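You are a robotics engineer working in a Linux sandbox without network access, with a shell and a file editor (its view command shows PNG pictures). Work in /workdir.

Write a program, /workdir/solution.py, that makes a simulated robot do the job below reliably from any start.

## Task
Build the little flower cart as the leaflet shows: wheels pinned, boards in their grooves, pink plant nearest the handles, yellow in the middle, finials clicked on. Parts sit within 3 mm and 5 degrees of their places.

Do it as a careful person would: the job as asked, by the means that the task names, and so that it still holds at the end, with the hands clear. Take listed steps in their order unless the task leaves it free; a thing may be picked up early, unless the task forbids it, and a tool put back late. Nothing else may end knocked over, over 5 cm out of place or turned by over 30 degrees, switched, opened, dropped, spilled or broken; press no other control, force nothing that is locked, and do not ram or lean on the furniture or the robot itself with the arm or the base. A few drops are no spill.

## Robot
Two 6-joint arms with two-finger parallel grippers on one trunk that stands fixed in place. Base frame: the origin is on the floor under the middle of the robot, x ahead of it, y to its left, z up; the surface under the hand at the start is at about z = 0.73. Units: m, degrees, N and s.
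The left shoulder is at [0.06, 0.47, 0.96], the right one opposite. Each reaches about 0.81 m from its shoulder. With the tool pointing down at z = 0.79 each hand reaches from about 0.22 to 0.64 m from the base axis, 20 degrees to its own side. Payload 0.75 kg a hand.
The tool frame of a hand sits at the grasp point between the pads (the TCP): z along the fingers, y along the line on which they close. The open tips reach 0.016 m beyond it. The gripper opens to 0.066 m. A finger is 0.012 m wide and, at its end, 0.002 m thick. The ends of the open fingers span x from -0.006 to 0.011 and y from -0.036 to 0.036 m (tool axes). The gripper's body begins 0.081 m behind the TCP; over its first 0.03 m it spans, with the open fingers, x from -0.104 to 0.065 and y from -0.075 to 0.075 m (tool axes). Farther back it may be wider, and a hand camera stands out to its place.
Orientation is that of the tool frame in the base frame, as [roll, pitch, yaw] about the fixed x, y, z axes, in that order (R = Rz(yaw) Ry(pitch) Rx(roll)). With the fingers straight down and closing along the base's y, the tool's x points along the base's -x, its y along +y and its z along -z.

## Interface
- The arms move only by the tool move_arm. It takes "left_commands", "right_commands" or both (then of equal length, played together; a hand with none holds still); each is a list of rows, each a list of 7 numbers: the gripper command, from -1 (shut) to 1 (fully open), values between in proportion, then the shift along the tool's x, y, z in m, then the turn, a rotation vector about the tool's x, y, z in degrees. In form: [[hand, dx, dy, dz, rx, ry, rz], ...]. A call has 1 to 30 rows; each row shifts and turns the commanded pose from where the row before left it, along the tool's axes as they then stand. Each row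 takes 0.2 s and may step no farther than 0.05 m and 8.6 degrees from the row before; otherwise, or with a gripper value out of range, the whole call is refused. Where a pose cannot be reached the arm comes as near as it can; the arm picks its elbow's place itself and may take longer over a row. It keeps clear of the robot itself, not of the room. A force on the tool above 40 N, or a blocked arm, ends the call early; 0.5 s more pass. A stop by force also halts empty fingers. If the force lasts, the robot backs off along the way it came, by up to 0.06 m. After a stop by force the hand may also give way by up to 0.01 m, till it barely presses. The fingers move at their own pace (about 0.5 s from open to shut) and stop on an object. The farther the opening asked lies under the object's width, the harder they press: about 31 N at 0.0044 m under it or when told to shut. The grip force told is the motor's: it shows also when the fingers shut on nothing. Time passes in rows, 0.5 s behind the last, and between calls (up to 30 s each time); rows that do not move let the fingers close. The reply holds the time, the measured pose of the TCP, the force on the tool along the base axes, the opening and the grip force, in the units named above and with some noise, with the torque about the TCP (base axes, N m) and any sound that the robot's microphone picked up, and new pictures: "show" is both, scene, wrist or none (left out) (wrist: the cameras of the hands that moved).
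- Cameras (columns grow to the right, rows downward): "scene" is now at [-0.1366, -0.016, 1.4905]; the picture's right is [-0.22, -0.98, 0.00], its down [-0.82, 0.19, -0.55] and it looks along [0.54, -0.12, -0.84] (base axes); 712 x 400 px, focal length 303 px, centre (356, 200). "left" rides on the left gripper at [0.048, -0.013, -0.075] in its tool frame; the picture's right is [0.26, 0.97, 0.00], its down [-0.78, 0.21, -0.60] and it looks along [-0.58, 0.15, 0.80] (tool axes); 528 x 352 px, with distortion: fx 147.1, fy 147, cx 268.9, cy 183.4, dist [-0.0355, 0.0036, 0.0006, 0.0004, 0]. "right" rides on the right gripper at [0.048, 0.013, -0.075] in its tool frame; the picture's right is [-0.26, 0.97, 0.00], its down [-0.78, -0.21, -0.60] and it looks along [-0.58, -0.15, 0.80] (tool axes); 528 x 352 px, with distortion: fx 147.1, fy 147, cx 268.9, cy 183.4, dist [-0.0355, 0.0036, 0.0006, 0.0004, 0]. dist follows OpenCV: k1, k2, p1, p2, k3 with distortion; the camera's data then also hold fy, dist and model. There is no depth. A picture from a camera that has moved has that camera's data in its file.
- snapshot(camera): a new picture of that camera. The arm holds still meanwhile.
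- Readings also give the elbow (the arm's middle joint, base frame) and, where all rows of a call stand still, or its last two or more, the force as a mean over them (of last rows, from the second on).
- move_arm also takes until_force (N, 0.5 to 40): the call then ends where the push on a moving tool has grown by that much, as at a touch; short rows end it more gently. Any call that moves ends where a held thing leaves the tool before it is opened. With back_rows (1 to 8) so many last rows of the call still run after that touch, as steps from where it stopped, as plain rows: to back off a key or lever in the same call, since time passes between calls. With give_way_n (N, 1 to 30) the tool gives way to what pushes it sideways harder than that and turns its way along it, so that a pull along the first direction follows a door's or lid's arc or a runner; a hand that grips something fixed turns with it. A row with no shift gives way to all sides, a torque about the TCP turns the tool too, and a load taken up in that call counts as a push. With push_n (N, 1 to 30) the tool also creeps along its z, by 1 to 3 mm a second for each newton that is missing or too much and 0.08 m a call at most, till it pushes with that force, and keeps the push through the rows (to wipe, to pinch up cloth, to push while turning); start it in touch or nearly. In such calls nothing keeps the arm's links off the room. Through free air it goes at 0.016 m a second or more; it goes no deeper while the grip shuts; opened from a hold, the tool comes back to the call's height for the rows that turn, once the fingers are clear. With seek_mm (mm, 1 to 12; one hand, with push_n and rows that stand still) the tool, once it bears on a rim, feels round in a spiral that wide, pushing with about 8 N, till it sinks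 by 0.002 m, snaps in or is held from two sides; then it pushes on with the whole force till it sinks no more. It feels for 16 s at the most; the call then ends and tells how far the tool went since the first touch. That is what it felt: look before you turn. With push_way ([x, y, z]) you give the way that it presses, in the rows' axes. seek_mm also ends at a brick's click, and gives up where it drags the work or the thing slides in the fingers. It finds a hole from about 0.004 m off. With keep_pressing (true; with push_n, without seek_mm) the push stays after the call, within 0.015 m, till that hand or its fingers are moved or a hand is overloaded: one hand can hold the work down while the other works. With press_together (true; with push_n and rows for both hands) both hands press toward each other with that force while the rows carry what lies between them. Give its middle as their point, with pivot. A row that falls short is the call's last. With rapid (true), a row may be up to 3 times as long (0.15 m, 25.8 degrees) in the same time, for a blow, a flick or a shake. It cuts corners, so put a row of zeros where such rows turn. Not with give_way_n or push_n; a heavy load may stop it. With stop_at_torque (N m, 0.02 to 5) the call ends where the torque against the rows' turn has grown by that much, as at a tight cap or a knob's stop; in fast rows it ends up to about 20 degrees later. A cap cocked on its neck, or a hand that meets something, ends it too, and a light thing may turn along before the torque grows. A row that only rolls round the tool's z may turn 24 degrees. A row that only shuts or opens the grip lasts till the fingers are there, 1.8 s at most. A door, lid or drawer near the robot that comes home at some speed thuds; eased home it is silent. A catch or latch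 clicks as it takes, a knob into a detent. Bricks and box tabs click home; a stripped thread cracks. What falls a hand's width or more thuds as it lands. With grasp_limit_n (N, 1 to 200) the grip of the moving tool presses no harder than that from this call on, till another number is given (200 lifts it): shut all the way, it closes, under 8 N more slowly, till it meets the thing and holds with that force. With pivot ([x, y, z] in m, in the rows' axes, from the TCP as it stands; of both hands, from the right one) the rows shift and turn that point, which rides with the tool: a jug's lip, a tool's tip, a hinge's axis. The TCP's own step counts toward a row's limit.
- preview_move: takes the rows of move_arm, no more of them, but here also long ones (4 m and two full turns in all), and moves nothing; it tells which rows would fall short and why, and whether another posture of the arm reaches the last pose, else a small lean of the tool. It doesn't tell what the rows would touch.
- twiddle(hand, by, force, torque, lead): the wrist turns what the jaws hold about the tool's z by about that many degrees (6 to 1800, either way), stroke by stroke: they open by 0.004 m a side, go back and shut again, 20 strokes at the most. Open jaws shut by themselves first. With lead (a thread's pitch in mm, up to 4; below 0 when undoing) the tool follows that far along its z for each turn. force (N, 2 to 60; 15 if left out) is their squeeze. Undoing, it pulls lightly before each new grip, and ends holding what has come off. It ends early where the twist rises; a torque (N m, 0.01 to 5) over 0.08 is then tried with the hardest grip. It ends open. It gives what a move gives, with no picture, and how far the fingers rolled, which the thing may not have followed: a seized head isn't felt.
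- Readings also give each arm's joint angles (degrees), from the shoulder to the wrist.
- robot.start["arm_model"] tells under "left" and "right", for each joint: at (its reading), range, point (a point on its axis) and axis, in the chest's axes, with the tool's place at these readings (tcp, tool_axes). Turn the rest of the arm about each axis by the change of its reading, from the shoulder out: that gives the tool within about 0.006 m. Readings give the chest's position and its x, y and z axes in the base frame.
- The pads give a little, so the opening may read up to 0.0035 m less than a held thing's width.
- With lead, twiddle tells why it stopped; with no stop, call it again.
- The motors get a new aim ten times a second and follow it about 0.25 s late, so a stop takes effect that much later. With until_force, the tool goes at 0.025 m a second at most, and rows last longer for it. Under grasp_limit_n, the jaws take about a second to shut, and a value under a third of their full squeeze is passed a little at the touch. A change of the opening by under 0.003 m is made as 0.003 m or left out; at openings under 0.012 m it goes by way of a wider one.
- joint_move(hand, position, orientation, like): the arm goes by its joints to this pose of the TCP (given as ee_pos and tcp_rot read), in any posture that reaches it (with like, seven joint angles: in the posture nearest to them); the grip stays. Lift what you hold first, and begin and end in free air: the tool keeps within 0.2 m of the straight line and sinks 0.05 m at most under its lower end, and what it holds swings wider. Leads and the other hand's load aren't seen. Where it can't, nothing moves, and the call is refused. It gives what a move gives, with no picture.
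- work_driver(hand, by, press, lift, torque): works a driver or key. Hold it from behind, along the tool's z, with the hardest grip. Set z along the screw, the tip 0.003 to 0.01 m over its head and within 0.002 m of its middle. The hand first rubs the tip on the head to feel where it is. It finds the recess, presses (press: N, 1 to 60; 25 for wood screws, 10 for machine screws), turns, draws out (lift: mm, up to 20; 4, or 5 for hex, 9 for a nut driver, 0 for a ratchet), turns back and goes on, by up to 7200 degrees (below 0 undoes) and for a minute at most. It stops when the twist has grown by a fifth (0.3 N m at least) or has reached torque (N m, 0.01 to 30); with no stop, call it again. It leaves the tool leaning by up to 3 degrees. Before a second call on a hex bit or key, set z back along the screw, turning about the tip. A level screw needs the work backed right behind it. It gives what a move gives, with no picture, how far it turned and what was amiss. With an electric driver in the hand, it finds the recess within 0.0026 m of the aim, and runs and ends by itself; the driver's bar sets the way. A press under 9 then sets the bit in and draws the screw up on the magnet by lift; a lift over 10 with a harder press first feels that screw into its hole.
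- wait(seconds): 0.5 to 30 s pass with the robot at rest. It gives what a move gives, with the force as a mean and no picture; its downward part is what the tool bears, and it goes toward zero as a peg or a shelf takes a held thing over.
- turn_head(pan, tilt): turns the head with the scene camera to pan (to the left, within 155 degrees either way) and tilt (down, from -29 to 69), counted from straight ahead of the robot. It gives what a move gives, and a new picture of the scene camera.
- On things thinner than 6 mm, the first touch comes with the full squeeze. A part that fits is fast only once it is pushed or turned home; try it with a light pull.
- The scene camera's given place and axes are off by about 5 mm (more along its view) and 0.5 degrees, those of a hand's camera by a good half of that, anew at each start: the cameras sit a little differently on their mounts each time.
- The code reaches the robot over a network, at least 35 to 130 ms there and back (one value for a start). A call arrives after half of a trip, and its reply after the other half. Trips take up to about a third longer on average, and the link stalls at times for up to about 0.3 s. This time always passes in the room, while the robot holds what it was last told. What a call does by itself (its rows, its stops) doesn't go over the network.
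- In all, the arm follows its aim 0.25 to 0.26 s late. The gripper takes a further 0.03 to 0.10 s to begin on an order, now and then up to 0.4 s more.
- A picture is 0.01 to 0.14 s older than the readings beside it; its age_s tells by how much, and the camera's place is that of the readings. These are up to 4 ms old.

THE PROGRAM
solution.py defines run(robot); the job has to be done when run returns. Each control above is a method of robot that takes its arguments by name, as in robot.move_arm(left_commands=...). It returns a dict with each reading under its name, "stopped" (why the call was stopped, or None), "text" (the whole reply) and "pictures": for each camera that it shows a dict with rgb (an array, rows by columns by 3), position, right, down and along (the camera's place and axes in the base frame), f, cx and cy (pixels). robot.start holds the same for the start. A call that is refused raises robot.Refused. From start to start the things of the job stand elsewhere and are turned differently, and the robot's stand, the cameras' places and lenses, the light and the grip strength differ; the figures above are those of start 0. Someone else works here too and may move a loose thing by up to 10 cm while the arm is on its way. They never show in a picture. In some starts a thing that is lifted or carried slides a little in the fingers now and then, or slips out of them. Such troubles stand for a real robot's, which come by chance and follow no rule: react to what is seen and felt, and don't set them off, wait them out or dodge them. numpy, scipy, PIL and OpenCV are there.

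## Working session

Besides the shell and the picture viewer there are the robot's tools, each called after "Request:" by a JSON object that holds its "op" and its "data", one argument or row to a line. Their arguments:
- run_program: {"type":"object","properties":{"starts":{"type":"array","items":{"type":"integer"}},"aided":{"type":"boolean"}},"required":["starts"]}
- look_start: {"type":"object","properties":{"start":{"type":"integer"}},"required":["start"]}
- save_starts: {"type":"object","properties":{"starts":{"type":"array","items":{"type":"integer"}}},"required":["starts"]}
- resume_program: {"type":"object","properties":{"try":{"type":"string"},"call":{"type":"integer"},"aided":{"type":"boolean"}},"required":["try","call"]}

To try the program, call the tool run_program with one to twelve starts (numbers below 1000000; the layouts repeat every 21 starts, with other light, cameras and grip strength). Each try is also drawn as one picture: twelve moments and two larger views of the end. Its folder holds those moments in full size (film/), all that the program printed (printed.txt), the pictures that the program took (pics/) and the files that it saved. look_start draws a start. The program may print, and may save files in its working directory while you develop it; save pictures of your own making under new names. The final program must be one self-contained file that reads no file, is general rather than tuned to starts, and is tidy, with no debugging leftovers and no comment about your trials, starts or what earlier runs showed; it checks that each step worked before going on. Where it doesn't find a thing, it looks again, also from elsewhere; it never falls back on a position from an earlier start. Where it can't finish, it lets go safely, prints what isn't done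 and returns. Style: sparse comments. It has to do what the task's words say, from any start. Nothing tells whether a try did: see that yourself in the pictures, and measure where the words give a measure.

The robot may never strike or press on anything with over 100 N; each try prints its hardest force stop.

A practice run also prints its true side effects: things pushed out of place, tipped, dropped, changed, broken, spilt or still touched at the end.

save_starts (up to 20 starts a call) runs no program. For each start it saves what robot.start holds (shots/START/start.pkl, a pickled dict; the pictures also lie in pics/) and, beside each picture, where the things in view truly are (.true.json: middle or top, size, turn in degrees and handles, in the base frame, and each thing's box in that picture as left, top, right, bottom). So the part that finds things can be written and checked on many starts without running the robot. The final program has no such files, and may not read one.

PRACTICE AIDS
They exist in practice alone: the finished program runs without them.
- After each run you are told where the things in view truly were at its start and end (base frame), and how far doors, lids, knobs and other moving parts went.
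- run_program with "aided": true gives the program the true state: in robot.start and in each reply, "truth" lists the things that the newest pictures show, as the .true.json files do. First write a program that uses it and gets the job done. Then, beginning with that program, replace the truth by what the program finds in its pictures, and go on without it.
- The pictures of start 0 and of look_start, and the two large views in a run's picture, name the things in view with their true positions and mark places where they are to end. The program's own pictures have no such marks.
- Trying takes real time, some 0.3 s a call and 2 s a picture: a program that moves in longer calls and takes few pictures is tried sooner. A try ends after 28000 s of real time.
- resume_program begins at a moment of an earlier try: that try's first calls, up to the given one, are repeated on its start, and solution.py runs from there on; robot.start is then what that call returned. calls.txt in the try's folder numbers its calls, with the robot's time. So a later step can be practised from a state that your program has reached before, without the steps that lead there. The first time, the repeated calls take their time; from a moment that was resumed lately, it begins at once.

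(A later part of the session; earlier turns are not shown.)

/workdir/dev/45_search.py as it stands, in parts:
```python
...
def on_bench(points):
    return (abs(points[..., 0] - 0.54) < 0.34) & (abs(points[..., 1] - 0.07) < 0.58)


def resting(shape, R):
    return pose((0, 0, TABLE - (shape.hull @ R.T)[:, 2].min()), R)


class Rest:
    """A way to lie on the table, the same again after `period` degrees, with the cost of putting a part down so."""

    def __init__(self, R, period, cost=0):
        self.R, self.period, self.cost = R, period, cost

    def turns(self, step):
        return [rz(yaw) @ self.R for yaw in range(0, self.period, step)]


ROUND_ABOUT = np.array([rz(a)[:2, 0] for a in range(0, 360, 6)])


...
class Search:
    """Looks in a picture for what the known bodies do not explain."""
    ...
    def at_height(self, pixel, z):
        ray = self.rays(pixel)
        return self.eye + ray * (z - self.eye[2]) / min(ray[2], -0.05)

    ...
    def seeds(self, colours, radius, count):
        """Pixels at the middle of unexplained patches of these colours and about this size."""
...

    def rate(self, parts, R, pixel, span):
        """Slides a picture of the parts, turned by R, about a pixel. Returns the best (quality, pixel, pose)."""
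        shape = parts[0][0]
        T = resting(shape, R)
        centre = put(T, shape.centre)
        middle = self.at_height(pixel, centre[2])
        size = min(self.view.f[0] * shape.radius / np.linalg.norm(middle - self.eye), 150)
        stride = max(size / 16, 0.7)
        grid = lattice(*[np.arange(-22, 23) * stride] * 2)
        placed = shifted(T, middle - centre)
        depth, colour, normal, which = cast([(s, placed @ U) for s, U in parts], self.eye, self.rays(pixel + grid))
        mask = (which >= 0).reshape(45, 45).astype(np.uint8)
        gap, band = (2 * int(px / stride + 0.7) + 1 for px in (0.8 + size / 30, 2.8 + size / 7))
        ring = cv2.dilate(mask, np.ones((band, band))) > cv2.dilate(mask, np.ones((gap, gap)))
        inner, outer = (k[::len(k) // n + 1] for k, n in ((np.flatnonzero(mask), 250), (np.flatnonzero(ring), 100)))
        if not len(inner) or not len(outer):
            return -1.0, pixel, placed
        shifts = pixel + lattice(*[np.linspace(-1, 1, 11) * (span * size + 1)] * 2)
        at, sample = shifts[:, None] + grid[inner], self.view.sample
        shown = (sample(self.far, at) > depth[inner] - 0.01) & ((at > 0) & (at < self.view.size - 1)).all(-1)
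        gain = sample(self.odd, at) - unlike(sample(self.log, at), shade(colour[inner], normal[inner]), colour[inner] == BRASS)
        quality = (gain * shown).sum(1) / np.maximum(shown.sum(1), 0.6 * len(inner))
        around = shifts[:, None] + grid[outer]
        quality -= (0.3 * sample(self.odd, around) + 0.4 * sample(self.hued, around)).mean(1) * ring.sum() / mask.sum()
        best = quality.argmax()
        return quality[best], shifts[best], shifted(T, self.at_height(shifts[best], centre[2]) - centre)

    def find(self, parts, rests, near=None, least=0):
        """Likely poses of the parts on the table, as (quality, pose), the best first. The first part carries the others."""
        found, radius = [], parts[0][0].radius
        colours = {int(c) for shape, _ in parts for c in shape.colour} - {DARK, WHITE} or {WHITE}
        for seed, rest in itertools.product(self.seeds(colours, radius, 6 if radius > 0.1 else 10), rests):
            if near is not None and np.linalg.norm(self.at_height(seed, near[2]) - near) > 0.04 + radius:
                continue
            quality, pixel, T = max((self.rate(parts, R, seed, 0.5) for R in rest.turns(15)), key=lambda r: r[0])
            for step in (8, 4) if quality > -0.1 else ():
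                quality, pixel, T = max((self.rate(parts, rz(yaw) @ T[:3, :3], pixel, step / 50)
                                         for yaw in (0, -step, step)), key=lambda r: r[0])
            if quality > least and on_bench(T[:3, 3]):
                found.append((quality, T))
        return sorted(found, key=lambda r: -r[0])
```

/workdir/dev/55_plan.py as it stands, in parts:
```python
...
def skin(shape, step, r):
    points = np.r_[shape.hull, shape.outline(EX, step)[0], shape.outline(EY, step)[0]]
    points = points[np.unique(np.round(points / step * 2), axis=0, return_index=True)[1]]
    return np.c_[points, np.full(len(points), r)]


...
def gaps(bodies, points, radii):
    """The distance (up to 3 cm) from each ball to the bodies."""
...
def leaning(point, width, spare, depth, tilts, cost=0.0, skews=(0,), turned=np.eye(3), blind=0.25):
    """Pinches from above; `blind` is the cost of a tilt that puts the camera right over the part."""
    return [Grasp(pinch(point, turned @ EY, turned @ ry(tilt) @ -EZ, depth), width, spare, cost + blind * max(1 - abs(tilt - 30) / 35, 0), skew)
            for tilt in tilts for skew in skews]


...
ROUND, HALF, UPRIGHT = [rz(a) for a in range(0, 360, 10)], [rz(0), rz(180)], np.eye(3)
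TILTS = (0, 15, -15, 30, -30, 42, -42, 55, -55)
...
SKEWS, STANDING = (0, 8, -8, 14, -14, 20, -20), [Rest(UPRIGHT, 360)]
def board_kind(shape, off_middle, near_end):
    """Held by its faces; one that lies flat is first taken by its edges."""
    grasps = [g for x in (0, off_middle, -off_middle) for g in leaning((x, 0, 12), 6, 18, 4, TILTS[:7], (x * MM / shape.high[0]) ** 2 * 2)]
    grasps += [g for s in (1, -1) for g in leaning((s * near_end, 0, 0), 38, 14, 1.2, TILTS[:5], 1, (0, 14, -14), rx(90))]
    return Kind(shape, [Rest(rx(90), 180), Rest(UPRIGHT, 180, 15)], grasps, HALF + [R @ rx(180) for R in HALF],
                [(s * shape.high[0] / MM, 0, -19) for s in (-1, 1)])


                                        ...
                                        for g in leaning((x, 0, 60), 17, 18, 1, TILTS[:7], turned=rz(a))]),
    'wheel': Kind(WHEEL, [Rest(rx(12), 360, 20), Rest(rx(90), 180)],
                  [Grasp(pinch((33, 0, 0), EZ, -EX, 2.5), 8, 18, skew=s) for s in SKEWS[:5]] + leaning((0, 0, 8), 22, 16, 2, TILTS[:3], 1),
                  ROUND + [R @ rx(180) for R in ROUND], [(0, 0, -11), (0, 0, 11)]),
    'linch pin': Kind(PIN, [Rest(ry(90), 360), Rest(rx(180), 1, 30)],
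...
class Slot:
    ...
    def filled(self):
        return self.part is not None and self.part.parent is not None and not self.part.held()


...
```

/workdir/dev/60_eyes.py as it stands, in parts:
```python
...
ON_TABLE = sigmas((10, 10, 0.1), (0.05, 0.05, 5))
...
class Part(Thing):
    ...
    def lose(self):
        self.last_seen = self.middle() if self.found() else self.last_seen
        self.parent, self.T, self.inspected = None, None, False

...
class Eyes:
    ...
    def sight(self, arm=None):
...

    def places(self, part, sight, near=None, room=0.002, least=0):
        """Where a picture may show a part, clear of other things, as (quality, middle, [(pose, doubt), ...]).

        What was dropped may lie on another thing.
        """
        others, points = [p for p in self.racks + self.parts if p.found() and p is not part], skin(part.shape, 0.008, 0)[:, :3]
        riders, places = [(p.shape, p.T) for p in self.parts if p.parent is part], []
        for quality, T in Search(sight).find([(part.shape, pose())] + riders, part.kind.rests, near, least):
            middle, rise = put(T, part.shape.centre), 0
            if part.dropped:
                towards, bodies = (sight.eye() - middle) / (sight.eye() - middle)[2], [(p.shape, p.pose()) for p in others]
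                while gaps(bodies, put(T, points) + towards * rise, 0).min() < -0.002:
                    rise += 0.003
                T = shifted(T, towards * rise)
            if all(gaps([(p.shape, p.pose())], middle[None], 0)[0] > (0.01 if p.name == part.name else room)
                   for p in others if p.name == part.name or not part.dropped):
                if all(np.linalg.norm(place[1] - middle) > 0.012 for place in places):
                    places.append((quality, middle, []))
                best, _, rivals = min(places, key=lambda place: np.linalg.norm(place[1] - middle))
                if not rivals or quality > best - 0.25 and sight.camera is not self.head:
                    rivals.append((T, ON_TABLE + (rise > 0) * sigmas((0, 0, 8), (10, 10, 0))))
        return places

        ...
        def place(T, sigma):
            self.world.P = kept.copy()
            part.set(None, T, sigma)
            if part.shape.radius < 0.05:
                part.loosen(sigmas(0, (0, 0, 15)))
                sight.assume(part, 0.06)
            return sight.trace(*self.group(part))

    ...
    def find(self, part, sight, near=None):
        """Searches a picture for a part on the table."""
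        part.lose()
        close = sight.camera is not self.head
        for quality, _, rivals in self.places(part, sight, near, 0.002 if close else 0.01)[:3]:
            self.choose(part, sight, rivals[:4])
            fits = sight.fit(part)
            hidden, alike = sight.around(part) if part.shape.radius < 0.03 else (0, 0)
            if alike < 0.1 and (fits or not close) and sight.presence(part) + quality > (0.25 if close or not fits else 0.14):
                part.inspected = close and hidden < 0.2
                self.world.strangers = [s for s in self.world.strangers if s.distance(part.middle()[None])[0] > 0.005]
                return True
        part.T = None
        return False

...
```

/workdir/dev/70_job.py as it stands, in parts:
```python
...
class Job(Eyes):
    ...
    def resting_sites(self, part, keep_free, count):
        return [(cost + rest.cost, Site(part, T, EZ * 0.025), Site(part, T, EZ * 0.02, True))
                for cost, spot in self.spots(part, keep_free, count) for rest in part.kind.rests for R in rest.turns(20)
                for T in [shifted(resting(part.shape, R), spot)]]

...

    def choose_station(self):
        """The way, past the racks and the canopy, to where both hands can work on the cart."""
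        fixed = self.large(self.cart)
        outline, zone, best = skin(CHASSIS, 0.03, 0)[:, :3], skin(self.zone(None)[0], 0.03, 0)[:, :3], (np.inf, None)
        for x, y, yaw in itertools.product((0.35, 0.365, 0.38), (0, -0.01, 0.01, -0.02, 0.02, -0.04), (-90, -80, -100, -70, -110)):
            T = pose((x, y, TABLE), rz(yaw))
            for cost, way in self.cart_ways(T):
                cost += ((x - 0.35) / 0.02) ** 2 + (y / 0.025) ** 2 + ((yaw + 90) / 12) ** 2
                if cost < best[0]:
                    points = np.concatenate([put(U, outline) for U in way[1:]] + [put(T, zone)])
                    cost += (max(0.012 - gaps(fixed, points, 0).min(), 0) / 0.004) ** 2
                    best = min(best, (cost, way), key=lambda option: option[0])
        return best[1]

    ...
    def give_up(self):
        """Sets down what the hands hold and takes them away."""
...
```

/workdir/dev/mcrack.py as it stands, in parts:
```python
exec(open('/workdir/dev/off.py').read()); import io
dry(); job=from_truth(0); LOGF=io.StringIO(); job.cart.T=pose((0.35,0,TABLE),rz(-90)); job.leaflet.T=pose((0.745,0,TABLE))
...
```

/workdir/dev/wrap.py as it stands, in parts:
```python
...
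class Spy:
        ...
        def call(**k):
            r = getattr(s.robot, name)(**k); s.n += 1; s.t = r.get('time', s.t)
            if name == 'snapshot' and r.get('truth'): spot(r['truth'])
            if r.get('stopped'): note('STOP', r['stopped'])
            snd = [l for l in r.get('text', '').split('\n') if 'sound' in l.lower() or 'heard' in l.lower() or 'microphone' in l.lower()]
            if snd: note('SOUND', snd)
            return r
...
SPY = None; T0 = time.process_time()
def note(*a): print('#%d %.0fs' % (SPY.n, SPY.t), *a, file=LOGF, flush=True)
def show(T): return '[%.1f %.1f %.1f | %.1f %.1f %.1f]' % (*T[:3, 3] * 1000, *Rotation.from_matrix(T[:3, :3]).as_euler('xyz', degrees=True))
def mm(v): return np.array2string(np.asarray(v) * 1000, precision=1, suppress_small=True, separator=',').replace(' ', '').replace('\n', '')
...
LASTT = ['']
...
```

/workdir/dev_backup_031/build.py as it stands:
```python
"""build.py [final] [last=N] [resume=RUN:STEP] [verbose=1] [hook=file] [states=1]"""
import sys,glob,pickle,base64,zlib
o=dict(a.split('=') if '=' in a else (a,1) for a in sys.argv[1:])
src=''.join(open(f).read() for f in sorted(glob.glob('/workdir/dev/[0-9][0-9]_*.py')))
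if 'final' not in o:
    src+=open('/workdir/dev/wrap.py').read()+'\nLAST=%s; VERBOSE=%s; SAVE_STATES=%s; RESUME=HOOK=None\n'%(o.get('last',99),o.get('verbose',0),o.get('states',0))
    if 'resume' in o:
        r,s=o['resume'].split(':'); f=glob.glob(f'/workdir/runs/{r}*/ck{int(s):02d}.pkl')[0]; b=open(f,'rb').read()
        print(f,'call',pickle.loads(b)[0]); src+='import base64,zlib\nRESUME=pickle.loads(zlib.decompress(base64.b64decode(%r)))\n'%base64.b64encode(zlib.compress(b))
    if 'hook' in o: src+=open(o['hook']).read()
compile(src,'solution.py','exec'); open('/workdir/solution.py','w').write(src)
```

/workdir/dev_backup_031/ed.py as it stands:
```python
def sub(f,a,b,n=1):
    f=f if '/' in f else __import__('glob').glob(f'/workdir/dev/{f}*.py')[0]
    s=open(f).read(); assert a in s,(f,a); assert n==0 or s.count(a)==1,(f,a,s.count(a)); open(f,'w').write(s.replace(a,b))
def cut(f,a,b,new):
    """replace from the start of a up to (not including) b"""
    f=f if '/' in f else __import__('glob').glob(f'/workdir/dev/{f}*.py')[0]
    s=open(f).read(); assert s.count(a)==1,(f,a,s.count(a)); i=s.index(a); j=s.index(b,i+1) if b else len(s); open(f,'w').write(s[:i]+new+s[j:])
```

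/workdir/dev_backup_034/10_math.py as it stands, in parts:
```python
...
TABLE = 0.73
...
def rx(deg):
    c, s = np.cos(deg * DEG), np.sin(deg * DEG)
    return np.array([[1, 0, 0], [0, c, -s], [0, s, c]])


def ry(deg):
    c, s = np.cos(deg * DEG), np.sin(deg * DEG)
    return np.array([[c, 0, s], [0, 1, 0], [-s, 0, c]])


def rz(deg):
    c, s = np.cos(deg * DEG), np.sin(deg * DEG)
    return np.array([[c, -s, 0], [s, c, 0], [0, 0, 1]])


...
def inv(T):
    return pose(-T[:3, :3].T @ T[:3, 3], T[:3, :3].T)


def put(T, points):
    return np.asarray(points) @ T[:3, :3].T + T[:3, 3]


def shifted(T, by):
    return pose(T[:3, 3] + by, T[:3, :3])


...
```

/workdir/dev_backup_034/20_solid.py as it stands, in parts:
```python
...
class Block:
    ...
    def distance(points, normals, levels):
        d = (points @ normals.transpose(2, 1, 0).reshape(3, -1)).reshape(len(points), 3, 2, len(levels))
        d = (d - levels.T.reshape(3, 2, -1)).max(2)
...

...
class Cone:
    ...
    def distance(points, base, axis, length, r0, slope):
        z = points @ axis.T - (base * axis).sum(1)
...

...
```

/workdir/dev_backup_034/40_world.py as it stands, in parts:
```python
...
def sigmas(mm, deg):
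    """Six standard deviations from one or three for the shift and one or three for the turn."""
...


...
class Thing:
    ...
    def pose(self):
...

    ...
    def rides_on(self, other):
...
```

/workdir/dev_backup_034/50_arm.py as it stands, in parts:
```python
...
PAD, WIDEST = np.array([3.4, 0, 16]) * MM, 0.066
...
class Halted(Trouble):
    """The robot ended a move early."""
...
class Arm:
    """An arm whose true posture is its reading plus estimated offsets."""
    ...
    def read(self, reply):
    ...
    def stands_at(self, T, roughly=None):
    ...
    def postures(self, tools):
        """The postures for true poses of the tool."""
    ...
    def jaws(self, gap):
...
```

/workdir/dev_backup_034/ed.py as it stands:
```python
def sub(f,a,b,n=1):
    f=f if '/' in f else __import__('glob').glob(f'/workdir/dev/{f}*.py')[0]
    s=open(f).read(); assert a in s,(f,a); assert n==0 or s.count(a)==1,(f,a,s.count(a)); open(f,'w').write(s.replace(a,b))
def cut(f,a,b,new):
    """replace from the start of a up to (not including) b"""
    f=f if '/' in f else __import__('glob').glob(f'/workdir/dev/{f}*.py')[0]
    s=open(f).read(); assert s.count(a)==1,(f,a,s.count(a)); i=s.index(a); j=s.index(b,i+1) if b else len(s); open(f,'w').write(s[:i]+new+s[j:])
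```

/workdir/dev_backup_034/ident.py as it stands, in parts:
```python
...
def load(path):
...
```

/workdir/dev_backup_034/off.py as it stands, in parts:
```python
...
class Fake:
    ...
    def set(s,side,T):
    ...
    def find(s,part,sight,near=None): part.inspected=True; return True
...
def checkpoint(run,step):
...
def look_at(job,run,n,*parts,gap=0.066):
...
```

View /workdir/pics/a.png

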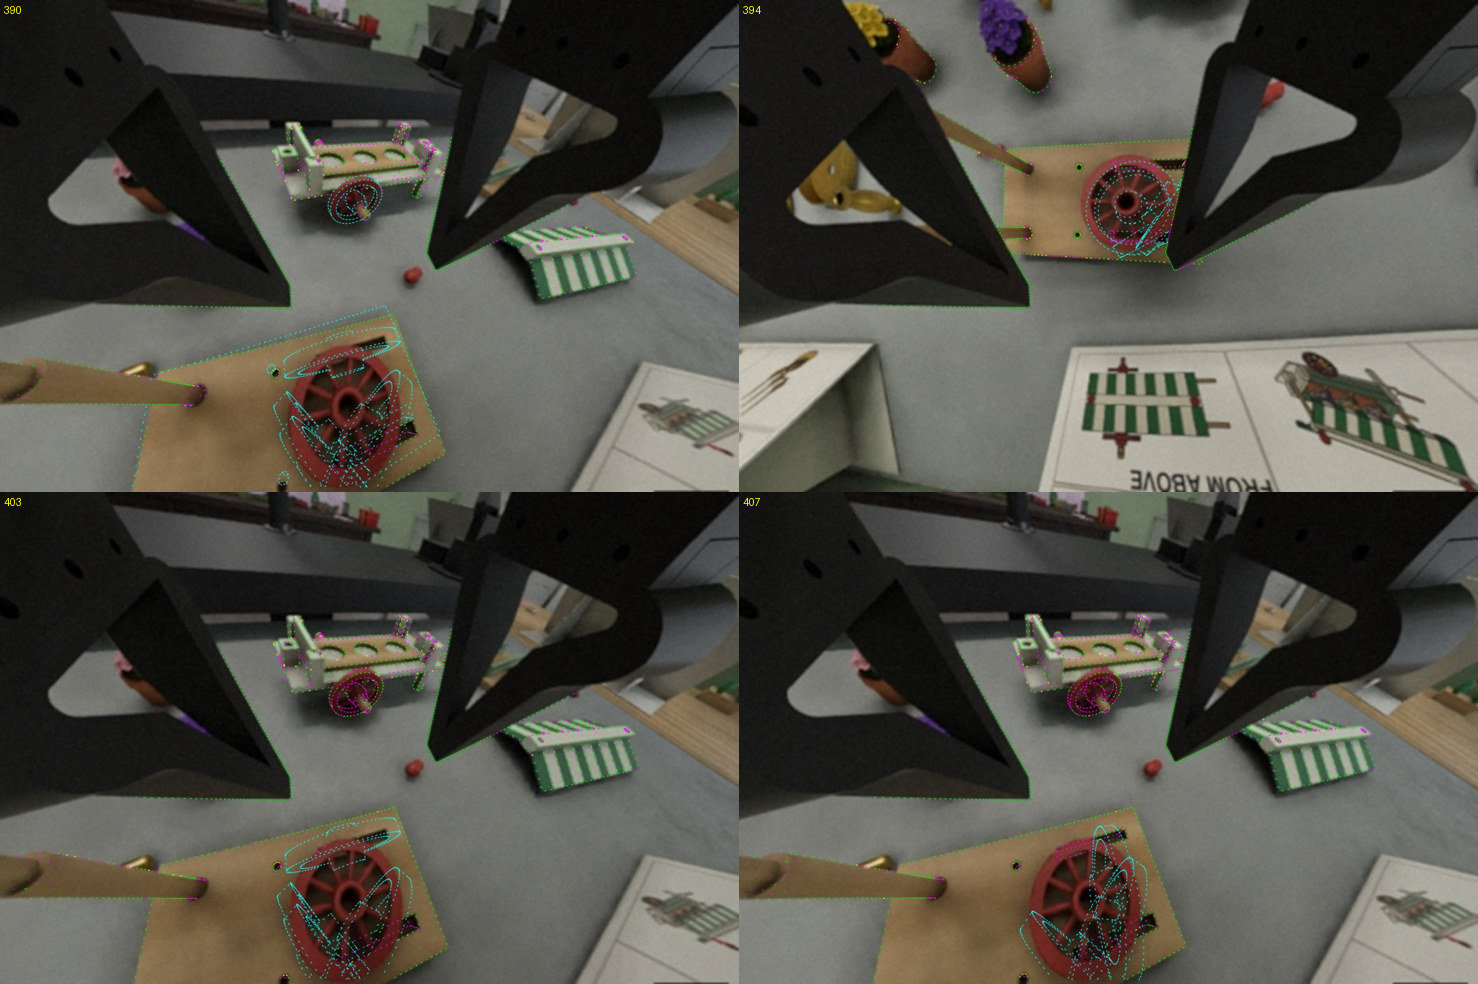

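```bash
cd /workdir && for d in runs/02[5-9]_start* runs/03*_start*; do [ -f $d/log.txt ] && awk -v d=$d '/TAKE/{t=$0} / gap /{g=$0} /held thing left|slipped out/{ if ($0 ~ /RECOVER/) {print d; print "   " substr(t,1,120); print "   " g; print "   " substr($0,1,100); f=2} } /TRUTH/{ if (f>0) {print "   " $0; f--} } /STEP/{f=0}' $d/log.txt; done
```

```text
runs/028_start1
   #1364 1745s TAKE finial left cost 1.9 g3 skew 0 [656.9 409.6 738.6 | 0.0 81.0 124.3] tilt 41 40
   #1377 1762s gap 16.8
   #1497 1890s RECOVER right arm: stopped (right hand): the held thing left the tool; the commanded pos
runs/028_start1
   #1364 1745s TAKE finial left cost 1.9 g3 skew 0 [656.9 409.6 738.6 | 0.0 81.0 124.3] tilt 41 40
   #1377 1762s gap 16.8
   #1499 1891s RECOVER left arm: stopped (left hand): the held thing left the tool; the commanded pose 
runs/030_start13
   #130 204s TAKE chassis left cost 0.7 g2 skew 0 [503.6 3.2 730.0 | 0.0 0.0 -93.1] tilt 15 15
   #145 224s gap 18.1
   #150 228s RECOVER left arm: stopped (left hand): the held thing left the tool; the commanded pose is
   #157 244s TRUTH cart chassis [489.,27.,777.] -90.0
runs/031_start3
   #292 393s TAKE wheel right cost 0.0 g0 skew 0 [263.9 -334.7 766.9 | 90.0 80.0 60.3] tilt 0 0
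   #305 410s gap 7.2
   #310 419s RECOVER right arm: stopped in row 19 (right hand): the held thing left the tool; the comma
   #318 433s TRUTH cart wheel [288.,-228.,767.] 72.0
runs/031_start3
   #1451 1898s TAKE canopy left cost 0.5 g14 skew 0 [583.3 263.5 730.0 | -0.0 -0.0 76.6] tilt 15 15
   #1471 1932s gap 17.0
   #1476 1937s RECOVER left arm: stopped in row 1 (left hand): the held thing left the tool; the comman
runs/031_start3
   #1490 1966s TAKE canopy left cost 0.5 g14 skew 0 [584.5 264.1 730.0 | 0.0 -0.0 76.7] tilt 15 15
   #1505 1984s gap 17.0
   #1512 1991s RECOVER left arm: stopped in row 1 (left hand): the held thing left the tool; the comman
runs/032_start17
   #780 952s TAKE pink plant right cost 0.4 g2 skew 0 [320.4 -262.2 730.0 | -0.0 0.0 40.0] tilt 15 15
   #798 984s gap 44.4
   #803 989s RECOVER right arm: stopped in row 6 (right hand): the held thing left the tool; the comman
   #810 1002s TRUTH pink potted plant [274.,-266.,753.] 96.0
runs/032_start5
   #174 268s TAKE chassis left cost 0.1 g0 skew 0 [519.1 107.1 730.0 | 0.0 0.0 -90.0] tilt 0 0
   #192 299s gap 17.9
   #199 304s RECOVER left arm: stopped (left hand): the held thing left the tool; the commanded pose is
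   #207 321s TRUTH cart chassis [488.,112.,777.] -90.0
runs/034_start32
   #260 373s TAKE wheel right cost 0.6 g1 skew 8 [620.6 -197.3 781.9 | 90.5 0.0 -86.0] tilt 13 0
   #272 386s gap 7.4
   #281 401s RECOVER right arm: stopped in row 10 (right hand): the held thing left the tool; the comma
   #289 418s TRUTH cart wheel [244.,-35.,767.] -91.0
runs/034_start35
   #1808 2353s TAKE finial left cost 0.1 g7 skew 0 [641.3 519.3 742.0 | 0.0 0.0 -4.0] tilt 8 8
   #1822 2368s gap 15.0
   #1824 2369s RECOVER left arm: stopped (left hand): the held thing left the tool; the commanded pose 
   #1832 2385s TRUTH ball finial [626.,550.,739.] -53.0
runs/034_start35
   #1871 2442s TAKE finial left cost 0.1 g7 skew 0 [624.4 548.5 742.0 | 0.0 0.0 4.0] tilt 8 8
   #1886 2458s gap 15.0
   #2123 2657s RECOVER the finial slipped out
   #2135 2686s TRUTH ball finial [489.,318.,756.] -108.0
runs/034_start40
   #1178 1595s TAKE purple plant right cost 0.5 g2 skew 0 [259.2 -200.6 730.0 | 0.0 -0.0 -10.0] tilt 15 15
   #1191 1612s gap 44.6
   #1196 1618s RECOVER right arm: stopped in row 6 (right hand): the held thing left the tool; the comm
runs/035_start23
   #1127 1395s TAKE purple plant right cost 0.6 g2 skew 0 [233.9 -231.5 730.0 | 0.0 0.0 -5.1] tilt 15 15
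   #1140 1412s gap 44.9
   #1147 1420s RECOVER right arm: stopped in row 6 (right hand): the held thing left the tool; the comm
   #1155 1434s TRUTH purple potted plant [251.,-204.,766.] -111.0
runs/035_start37
   #63 167s TAKE chassis right cost 0.2 g14 skew 0 [366.6 -90.1 730.0 | -0.0 0.0 -79.4] tilt 0 0
   #79 188s gap 17.9
   #87 195s RECOVER right arm: stopped (right hand): the held thing left the tool; the commanded pose i
   #95 211s TRUTH cart chassis [355.,-20.,777.] -86.0
runs/035_start45
   #358 471s TAKE wheel right cost 1.4 g3 skew 14 [615.6 -127.1 782.0 | 90.5 0.0 -97.2] tilt 18 0
   #371 488s gap 7.4
   #376 492s RECOVER right arm: stopped (right hand): the held thing left the tool; the commanded pose 
   #384 510s TRUTH cart wheel [598.,-138.,768.] -102.0
```

```bash
cd /workdir && cat > /tmp/e7.py <<'EOF'
exec(open('/workdir/dev/ed.py').read())
cut('45',"def resting(shape, R):","ROUND_ABOUT",'''class Rest:
    """A way to lie on the table, the same again after `period` degrees, with the cost of putting a part down so."""

    def __init__(self, R, period, cost=0):
        self.R, self.period, self.cost = R, period, cost

    def poses(self, shape, step, level=0):
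        height = TABLE + level - (shape.hull @ self.R.T)[:, 2].min()
        return [pose((0, 0, height), rz(yaw) @ self.R) for yaw in range(0, self.period, step)]


''')
sub('45','''    def rate(self, parts, R, pixel, span):
        """Slides a picture of the parts, turned by R, about a pixel. Returns the best (quality, pixel, pose)."""
        shape = parts[0][0]
        T = resting(shape, R)
''','''    def rate(self, parts, T, pixel, span):
        """Slides a picture of the parts, turned and raised as by T, about a pixel. Returns the best (quality, pixel, pose)."""
        shape = parts[0][0]
''')
cut('45',"    def find(self, parts, rests, near=None, least=0):",None,'''    def find(self, parts, rests, near=None, least=0, supports=()):
        """Likely poses of the parts, as (quality, pose), the best first. The first part carries the others.

        It lies on the table or on one of the supports (thing, height).
        """
        found, shape = [], parts[0][0]
        colours = {int(c) for part, _ in parts for c in part.colour} - {DARK, WHITE} or {WHITE}
        for seed in self.seeds(colours, shape.radius, 6 if shape.radius > 0.1 else 10):
            levels = [0] + [height for thing, height in supports
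                            if thing.shape.distance(put(inv(thing.pose()), self.at_height(seed, TABLE + height)[None]))[0] < shape.radius / 2]
            for level, rest in itertools.product(levels, rests):
                if near is not None and np.linalg.norm(self.at_height(seed, TABLE + level)[:2] - near[:2]) > 0.05 + shape.radius:
                    continue
                quality, pixel, T = max((self.rate(parts, T, seed, 0.5) for T in rest.poses(shape, 15, level)), key=lambda r: r[0])
                for step in (8, 4) if quality > -0.1 else ():
                    quality, pixel, T = max((self.rate(parts, pose(R=rz(yaw)) @ T, pixel, step / 50)
                                             for yaw in (0, -step, step)), key=lambda r: r[0])
                if quality > least and on_bench(T[:3, 3]):
                    found.append((quality, T))
        return sorted(found, key=lambda r: -r[0])
''')
sub('70',"""for rest in part.kind.rests for R in rest.turns(20)
                for T in [shifted(resting(part.shape, R), spot)]]""","""for rest in part.kind.rests if rest.cost < 40
                for T in pose(spot) @ rest.poses(part.shape, 20)]""")
sub('55',"[Rest(rx(12), 360, 20), Rest(rx(90), 180)],","[Rest(UPRIGHT, 1, 20), Rest(rx(14), 360, 99), Rest(rx(90), 180)],")
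sub('55',"for s in SKEWS[:5]] + leaning((0, 0, 8), 22, 16, 2, TILTS[:3], 1),","""for s in SKEWS[:5]]
                  + leaning((0, 0, 8), 22, 16, 2, TILTS[:3], 4) + leaning((0, 0, 9), 22, 16, 1, TILTS[3:], 4),""")
sub('55',"[Rest(rx(90), 180), Rest(UPRIGHT, 180, 15)]","[Rest(rx(90), 180), Rest(UPRIGHT, 180, 15), Rest(rx(45), 360, 99)]")
cut('60',"    def places(self, part, sight,","    def choose",'''    def places(self, part, sight, near=None, room=0.002, least=0):
        """Where a picture may show a part, clear of other things, as (quality, middle, [(pose, doubt), ...]).

        What was dropped may lie on or against another thing.
        """
        others, points = [p for p in self.racks + self.parts if p.found() and p is not part], skin(part.shape, 0.008, 0)[:, :3]
        riders, places = [(p.shape, p.T) for p in self.parts if p.parent is part], []
        supports = [(p, height) for p, height in zip((*self.racks, self.cart), (0.027, 0.018, 0.06)) if part.dropped and p in others]
        rests = [rest for rest in part.kind.rests if part.dropped or rest.cost < 40]
        for quality, T in Search(sight).find([(part.shape, pose())] + riders, rests, near, least, supports):
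            middle = put(T, part.shape.centre)
            if all(gaps([(p.shape, p.pose())], middle[None], 0)[0] > (0.01 if p.name == part.name else room)
                   for p in others if p.name == part.name or not part.dropped):
                if all(np.linalg.norm(place[1] - middle) > 0.012 for place in places):
                    places.append((quality, middle, []))
                best, _, rivals = min(places, key=lambda place: np.linalg.norm(place[1] - middle))
                propped = part.dropped and gaps([(p.shape, p.pose()) for p in others], put(T, points), 0).min() < 0.006
                if not rivals or quality > best - 0.25 and sight.camera is not self.head:
                    rivals.append((T, ON_TABLE + propped * sigmas((0, 0, 8), (12, 12, 0))))
        return places

''')
EOF
python /tmp/e7.py && python dev/build.py && cat > /tmp/x.py <<'EOF'
exec(open('/workdir/dev/off.py').read()); import io
run='035_start45'; job=checkpoint(run,3); LOGF=io.StringIO()
w=[p for p in job.parts if p.name=='wheel' and not p.rides_on(job.cart)][0]; w.lose(); w.dropped=True
job.racks[0].set(None,pose((0.5876,-0.1662,TABLE),rz(-99.9)),ON_TABLE/3)
for n in (384,390,394,403,407):
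    for a in job.arms: a.stands_at(pose(a.shoulder*(1,1.17,1)+(0.24,0,0.09),ry(180)))
    w.lose(); s=look_at(job,run,n); s.lines=[]; t=time.time()
    print(n,[(round(q,2),mm(m),len(r)) for q,m,r in job.places(w,s)][:5]); r=job.find(w,s); print('   ',r,r and show(w.T),' '.join(s.lines),'%.1fs'%(time.time()-t))
EOF
OMP_NUM_THREADS=1 python /tmp/x.py
```

```text
384 [(np.float64(0.42), '[591.6,-134.8,770.1]', 1), (np.float64(0.37), '[626.5,-144.5,743.1]', 1), (np.float64(0.33), '[568.2,-130.9,793.9]', 1), (np.float64(0.12), '[627.1,-157.5,743.1]', 1)]
    True [591.2 -134.8 770.3 | 8.9 0.1 53.0] wheel 0.51/32~0.5 ; (wheel 0.66) 3.5s
390 [(np.float64(0.36), '[596.6,-136.9,768.]', 5), (np.float64(0.29), '[626.7,-156.,766.9]', 3), (np.float64(0.24), '[620.,-156.4,793.9]', 3), (np.float64(0.2), '[610.1,-125.1,766.9]', 2), (np.float64(0.19), '[601.9,-139.5,743.1]', 1)]
    True [596.4 -137.2 769.1 | -0.5 0.3 2.3] <wheel [28.0, 15.1, 27.9, 16.8]> wheel 0.62/154~1.2 ; (wheel 0.68) 8.3s
394 [(np.float64(0.2), '[596.,-137.3,770.1]', 9), (np.float64(0.15), '[596.8,-135.4,743.1]', 3), (np.float64(0.11), '[605.8,-104.2,766.9]', 2), (np.float64(0.03), '[617.7,-108.1,766.9]', 2), (np.float64(0.03), '[611.5,-112.8,793.9]', 2)]
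    True [596.5 -138.3 769.7 | 11.2 -0.2 -8.6] <wheel [15.5, 14.6, 15.1, 18.7]> wheel 0.41/150~0.7 ; (wheel 0.45) 7.3s
403 [(np.float64(0.4), '[596.7,-138.5,770.1]', 5), (np.float64(0.31), '[622.7,-157.5,766.9]', 4), (np.float64(0.27), '[614.9,-156.6,793.9]', 4), (np.float64(0.23), '[614.8,-143.5,793.9]', 2), (np.float64(0.21), '[614.7,-131.4,766.9]', 1)]
    True [596.4 -137.3 769.0 | 0.1 -0.3 0.5] <wheel [12.7, 13.4, 15.4, 25.1]> wheel 0.56/152~1.2 ; (wheel 0.67) 8.9s
407 [(np.float64(0.38), '[597.1,-136.6,770.1]', 6), (np.float64(0.28), '[627.,-155.2,766.9]', 3), (np.float64(0.24), '[619.5,-153.8,793.9]', 3), (np.float64(0.22), '[614.1,-158.8,766.9]', 1), (np.float64(0.21), '[616.7,-134.6,766.9]', 1)]
    True [596.4 -137.5 769.3 | -0.3 -0.3 0.1] <wheel [13.5, 13.2, 14.9, 25.4]> wheel 0.57/154~1.5 ; (wheel 0.67) 8.7s
```

```bash
cd /workdir && sed -i 's/self.choose(part, sight, rivals\[:4\])/self.choose(part, sight, rivals[:6])/' dev/60_eyes.py && cat > dev/h_drop.py <<'EOF'

# ---- test only: let each part fall once
ONLY = [0, 1, 2, 4, 5, 6, 7, 10, 11, 12, 13]
CURSLOT, DROPPED, PENDING, SKIP, RNG = [None], set(), [None], set(), [None]
def fall(arm):
    PENDING[0] = None; note('DROP', arm.load.name, mm(arm.load.middle()))
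    arm.jaws(min(arm.grasp.width + 0.008, WIDEST)); arm.call('wait', seconds=0.5); arm.jaws(0)
    raise Halted('test drop')
_take, _follow, _undone = Job.take, Arm.follow, Job.undone
def take(job, move):
    _take(job, move); slot = CURSLOT[0]
    if slot is not None and id(slot) not in DROPPED and move.part.name == slot.name:
        DROPPED.add(id(slot))
        if RNG[0].random() < 0.3: fall(move.arm)
        PENDING[0] = move.arm
def follow(arm, postures):
    if PENDING[0] is arm and arm.load:
        _follow(arm, postures[:1 + int(RNG[0].random() ** 1.5 * (len(postures) - 1))]); fall(arm)
    _follow(arm, postures)
def undone(job):
    for words, action in _undone(job):
        if isinstance(action, functools.partial):
            i = job.slots.index(action.args[0])
            if i in SKIP or i not in ONLY or i == 12 and SKIP & {10, 11} or i > 12 and not job.slots[12].filled(): continue
        elif action.__name__ in ('click_finials', 'check', 'put_rack_back'): continue
        yield words, action
def build(job):
    RNG[0] = np.random.default_rng(int(abs(SPY.start['pictures']['scene']['rgb'].astype(int).sum())))
    failures, troubled = collections.Counter(), False
    while True:
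        words, action = next(job.undone(), ('', None))
        if action is None: return
        slot = CURSLOT[0] = action.args[0] if isinstance(action, functools.partial) else None
        i = job.slots.index(slot) if slot else -1
        if failures[i] > 6:
            if i < 0: return
            SKIP.add(i); note('SKIP', i, words); print('SKIP', i, words, LASTT[0]); job.give_up(); continue
        try:
            (job.recover if troubled and job.surveyed else action)(); troubled = False
        except (Trouble, ArithmeticError, ValueError) as trouble:
            if not isinstance(trouble, Trouble): note(traceback.format_exc())
            if str(trouble) != 'test drop': print(i, trouble)
            failures[i] += 6 if isinstance(trouble, Missing) else 1; troubled = True
Job.take, Arm.follow, Job.undone, Job.build = take, follow, undone, build
EOF
python dev/build.py hook=dev/h_drop.py; cat dev/dryho.py; grep -n "no way there" -B6 runs/035_start23/log.txt | cut -c1-200;  grep -n "no hand can" -B12 -A8 runs/035_start50/log.txt | cut -c1-200
```

```text
"""dry test of recovery with a part lying on the table: dryho.py RUN"""
exec(open('/workdir/dev/off.py').read())
import io,warnings; warnings.simplefilter('ignore')
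dry(); run=sys.argv[1]; rng=np.random.default_rng(int(sys.argv[2]))
cases={'wheel':(2,0),'wheel2':(3,0),'tail board':(6,0),'side board':(7,0),'pink plant':(9,1),'pole':(12,1),'linch pin':(4,0),'finial':(15,0)}
for name in sys.argv[3].split(',') if len(sys.argv)>3 else cases:
    step,rest=cases[name]
    for k in range(3):
        job=checkpoint(run,step); LOGF=io.StringIO(); nm=name.rstrip('2')
        slot=job.slots[step-2]; fixed=[s.part for s in job.slots if s.filled()]
        ps=[p for p in job.parts if p.name==nm and p not in fixed]; p=ps[0]
        for q in ps[1:]: job.parts.remove(q); q.parent=q.T=None
        for _ in range(200):
            xy=rng.uniform((0.25,-0.35),(0.58,0.35)); T=shifted(resting(p.shape,rz(rng.uniform(0,360))@p.kind.rests[rest][0]),np.r_[xy,0])
            if gaps(Room(job.arms[0],[p],(),True).bodies,put(T,skin(p.shape,0.008,0)[:,:3]),0).min()>0.004: break
        p.set(None,T,ON_TABLE/10)
        for q in job.parts+job.racks: q.inspected=True
        t=time.time(); err='ok'
        try: job.fill(slot)
        except Trouble as e: err='FAILED %s'%e
        takes=[re.sub(r'.*TAKE (.*) (left|right) cost (\S+) g(\d+) skew (\S+) .* tilt (\d+) (\d+)',r'\1:\2 \3 g\4 t\6/\7',l) for l in LOGF.getvalue().split('\n') if 'TAKE' in l]
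        print(name,mm(xy),err,'cpu %.0f'%(time.time()-t),takes,flush=True)
226-  @848 left: {no 0.57>0.58} chassi 0.57/220~1.0 wheel 0.90/15~1.0 wheel 0.98/10~0.7 side 0.52/160~0.9 !tail 0.00/0~1.1 ; {no 0.58>0.61} side 0.58/151~0.0 ;
227-  @850 right: chassi 0.60/240~0.2 wheel 0.58/44~0.3 wheel 0.93/14~0.3 side 0.93/226~0.4 tail 0.70/35~0.4 ; side 0.93/149~0.1 ;
228-#850 1039s touch [[0.7,0.6,-12.6],[0.5,0.2,-4.7]] 
229-  @856 left: {no 0.51>0.51} chassi 0.51/185~0.3 wheel 0.57/19~0.3 wheel 0.97/7~0.3 side 0.47/144~0.3 !tail 0.00/0~0.3 ; {no 0.48>0.47} side 0.48/152~0.0 ;
230-  @858 right: chassi 0.61/232~0.4 !wheel 0.87/2~0.4 wheel 0.86/14~0.5 side 0.92/232~0.4 tail 0.73/33~0.4 ; side 0.92/145~0.1 ;
231-#858 1045s touch [[-0.1,0.5,-26.6],[-0.1,0.2,-26.8]] 
232:#872 1058s RECOVER left arm: it found no way there; nothing moved
50-  @187 right: chassi 0.69/297~0.4 ; wheel 0.74/60~0.2 ;
51-#187 264s touch [[0.4,-26.6,0.7],[0.5,-26.6,0.7]] 
52-  @192 right: chassi 0.74/279~0.5 ; {no 0.51>0.54} wheel 0.51/57~0.1 ;
53-#192 268s touch [[0.,-41.4,0.5],[0.,-41.4,0.4]] 
54-  @202 right: f0.98 wheelR 0.89/87~1.0 boardR 0.80/40~0.6 canopy 0.86/7~0.8 chassi 0.83/381~0.4 wheel 0.77/52~0.4 wheel 0.52/19~1.0 side 0.83/17~0.5 side 0.73/13~0.6 ; (wheel 0.54)
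55-#202 276s RELEASED wheel [[0.,-0.6,0.5],[0.,-0.6,0.4]] [40.0 61.6 39.0 | 90.1 -80.0 -0.6]
56-#202 276s STEP 3 cpu 28
57-  @203 scene: (wheel 0.64) (board 0.63) (canopy 0.64) (chassi 0.68) (pink 0.60) (yellow 0.49) (purple 0.53) (finial 0.40) (finial 0.39)
58-#203 276s TAKE wheel rack right cost 1.4 g420 skew 0 [621.4 -201.7 730.0 | -0.0 -0.0 -85.6] tilt 15 15
59-  @208 right: f0.87 wheelR 0.82/141~0.7 boardR 0.97/39~1.9 canopy 0.91/80~1.5 chassi 0.81/35~1.4 pink 0.66/31~1.0 wheel 0.52/104~0.8 side 0.79/9~2.0 side 0.91/9~2.0 tail 0.52/6~1.9 ; (wheel 0.64)
60-  @214 right: f0.83 wheelR 0.75/137~0.1 boardR 0.85/38~0.2 canopy 0.90/79~0.1 chassi 0.78/19~0.1 pink 0.83/40~0.2 wheel 0.48/93~0.2 side 0.54/9~0.2 side 0.60/8~0.2 tail 0.97/8~0.2 ; (wheel 0.59)
61-  @229 right: f0.82 wheelR 0.69/241~26.2 boardR 0.92/34~1.0 canopy 0.88/62~1.0 chassi 0.84/43~0.5 pink 0.57/44~0.9 wheel 0.55/62~26.1 side 0.73/8~1.0 side 0.87/7~1.1 ;
62:#229 301s RECOVER no hand can get at the wheel
63-  @240 scene: (wheel 0.75) (board 0.62) (canopy 0.65) (chassi 0.69) (pink 0.62) (yellow 0.50) (purple 0.53) (finial 0.39) (finial 0.38)
64-  @241 scene: (wheel 0.75) (board 0.62) (canopy 0.65) (chassi 0.69) (pink 0.62) (yellow 0.50) (purple 0.53) (finial 0.40) (finial 0.38)
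65-#241 320s TAKE wheel rack right cost 1.4 g420 skew 0 [622.1 -202.6 730.0 | 0.0 -0.0 -86.0] tilt 15 15
66-  @247 right: f0.90 wheelR 0.80/147~0.1 boardR 0.95/39~1.2 canopy 0.92/84~1.0 chassi 0.84/33~0.7 pink 0.64/30~0.5 wheel 0.57/99~0.2 side 0.51/9~1.2 side 0.91/9~1.2 tail 0.51/6~1.3 ; (wheel 0.63)
67-  @251 right: f0.86 wheelR 0.77/142~0.2 boardR 0.85/39~0.6 canopy 0.91/84~0.5 chassi 0.81/17~0.3 pink 0.84/40~0.2 wheel 0.50/89~0.3 side 0.52/9~0.6 side 0.83/8~0.6 tail 0.81/8~0.6 ; (wheel 0.59)
68-  @267 right: f0.87 wheelR 0.74/195~7.6 boardR 0.84/34~0.6 canopy 0.87/48~0.6 chassi 0.76/33~0.8 pink 0.57/46~0.8 wheel 0.54/83~9.4 side 0.78/7~0.6 side 0.86/7~0.6 ;
69-#267 352s TAKE wheel right cost 1.4 g3 skew 14 [633.8 -168.4 781.7 | 90.5 0.0 -82.8] tilt 18 0
70-  @273 right: f0.98 wheelR 0.87/123~0.7 boardR 0.78/21~0.6 canopy 0.91/169~0.5 chassi 0.89/11~0.6 pink 0.59/29~0.5 wheel 0.49/75~0.6 side 0.54/11~0.6 ; (wheel 0.73)
```

```bash
cd /workdir && ls dev && wc -l dev/*.py solution.py && cat dev/h_drop.py
```

```text
10_math.py
20_solid.py
25_edges.py
30_shapes.py
40_world.py
45_search.py
50_arm.py
55_plan.py
60_eyes.py
65_fit.py
70_job.py
ba.py
ba0.pkl
ba1.pkl
ba2.pkl
base0.py
base1.py
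build.py
cams0.pkl
dryall.py
dryho.py
ed.py
h_drop.py
ident.py
kin.py
lay.py
lg.sh
lib.py
mcrack.py
mont.py
off.py
old_edges.py
old_solid.py
ov.py
p0.py
pinfind.py
pinset.py
pintest.py
plot.py
shapes0.py
sm.py
small.py
stat.pkl
t1.py
t10.py
t2.py
t3.py
t4.py
t5.py
t6.py
t7.py
t8.py
t9.py
w.py
why.py
wrap.py
zoom.py
   109 dev/10_math.py
   279 dev/20_solid.py
   199 dev/25_edges.py
    83 dev/30_shapes.py
   109 dev/40_world.py
   226 dev/45_search.py
   276 dev/50_arm.py
   331 dev/55_plan.py
   338 dev/60_eyes.py
   155 dev/65_fit.py
   430 dev/70_job.py
    41 dev/ba.py
    33 dev/base0.py
    49 dev/base1.py
    11 dev/build.py
    21 dev/dryall.py
    22 dev/dryho.py
     7 dev/ed.py
    44 dev/h_drop.py
    35 dev/ident.py
    40 dev/kin.py
     9 dev/lay.py
    40 dev/lib.py
    13 dev/mcrack.py
    12 dev/mont.py
   115 dev/off.py
   186 dev/old_edges.py
   228 dev/old_solid.py
    14 dev/ov.py
    15 dev/p0.py
    22 dev/pinfind.py
    27 dev/pinset.py
    34 dev/pintest.py
    20 dev/plot.py
    71 dev/shapes0.py
    27 dev/sm.py
    42 dev/small.py
     8 dev/t1.py
    20 dev/t10.py
    14 dev/t2.py
    14 dev/t3.py
    38 dev/t4.py
     9 dev/t5.py
    18 dev/t6.py
    46 dev/t7.py
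    30 dev/t8.py
    47 dev/t9.py
     6 dev/w.py
    31 dev/why.py
   174 dev/wrap.py
    21 dev/zoom.py
  2755 solution.py
  6944 total

# ---- test only: let each part fall once
ONLY = [0, 1, 2, 4, 5, 6, 7, 10, 11, 12, 13]
CURSLOT, DROPPED, PENDING, SKIP, RNG = [None], set(), [None], set(), [None]
def fall(arm):
    PENDING[0] = None; note('DROP', arm.load.name, mm(arm.load.middle()))
    arm.jaws(min(arm.grasp.width + 0.008, WIDEST)); arm.call('wait', seconds=0.5); arm.jaws(0)
    raise Halted('test drop')
_take, _follow, _undone = Job.take, Arm.follow, Job.undone
def take(job, move):
    _take(job, move); slot = CURSLOT[0]
    if slot is not None and id(slot) not in DROPPED and move.part.name == slot.name:
        DROPPED.add(id(slot))
        if RNG[0].random() < 0.3: fall(move.arm)
        PENDING[0] = move.arm
def follow(arm, postures):
    if PENDING[0] is arm and arm.load:
        _follow(arm, postures[:1 + int(RNG[0].random() ** 1.5 * (len(postures) - 1))]); fall(arm)
    _follow(arm, postures)
def undone(job):
    for words, action in _undone(job):
        if isinstance(action, functools.partial):
            i = job.slots.index(action.args[0])
            if i in SKIP or i not in ONLY or i == 12 and SKIP & {10, 11} or i > 12 and not job.slots[12].filled(): continue
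        elif action.__name__ in ('click_finials', 'check', 'put_rack_back'): continue
        yield words, action
def build(job):
    RNG[0] = np.random.default_rng(int(abs(SPY.start['pictures']['scene']['rgb'].astype(int).sum())))
    failures, troubled = collections.Counter(), False
    while True:
        words, action = next(job.undone(), ('', None))
        if action is None: return
        slot = CURSLOT[0] = action.args[0] if isinstance(action, functools.partial) else None
        i = job.slots.index(slot) if slot else -1
        if failures[i] > 6:
            if i < 0: return
            SKIP.add(i); note('SKIP', i, words); print('SKIP', i, words, LASTT[0]); job.give_up(); continue
        try:
            (job.recover if troubled and job.surveyed else action)(); troubled = False
        except (Trouble, ArithmeticError, ValueError) as trouble:
            if not isinstance(trouble, Trouble): note(traceback.format_exc())
            if str(trouble) != 'test drop': print(i, trouble)
            failures[i] += 6 if isinstance(trouble, Missing) else 1; troubled = True
Job.take, Arm.follow, Job.undone, Job.build = take, follow, undone, build
```

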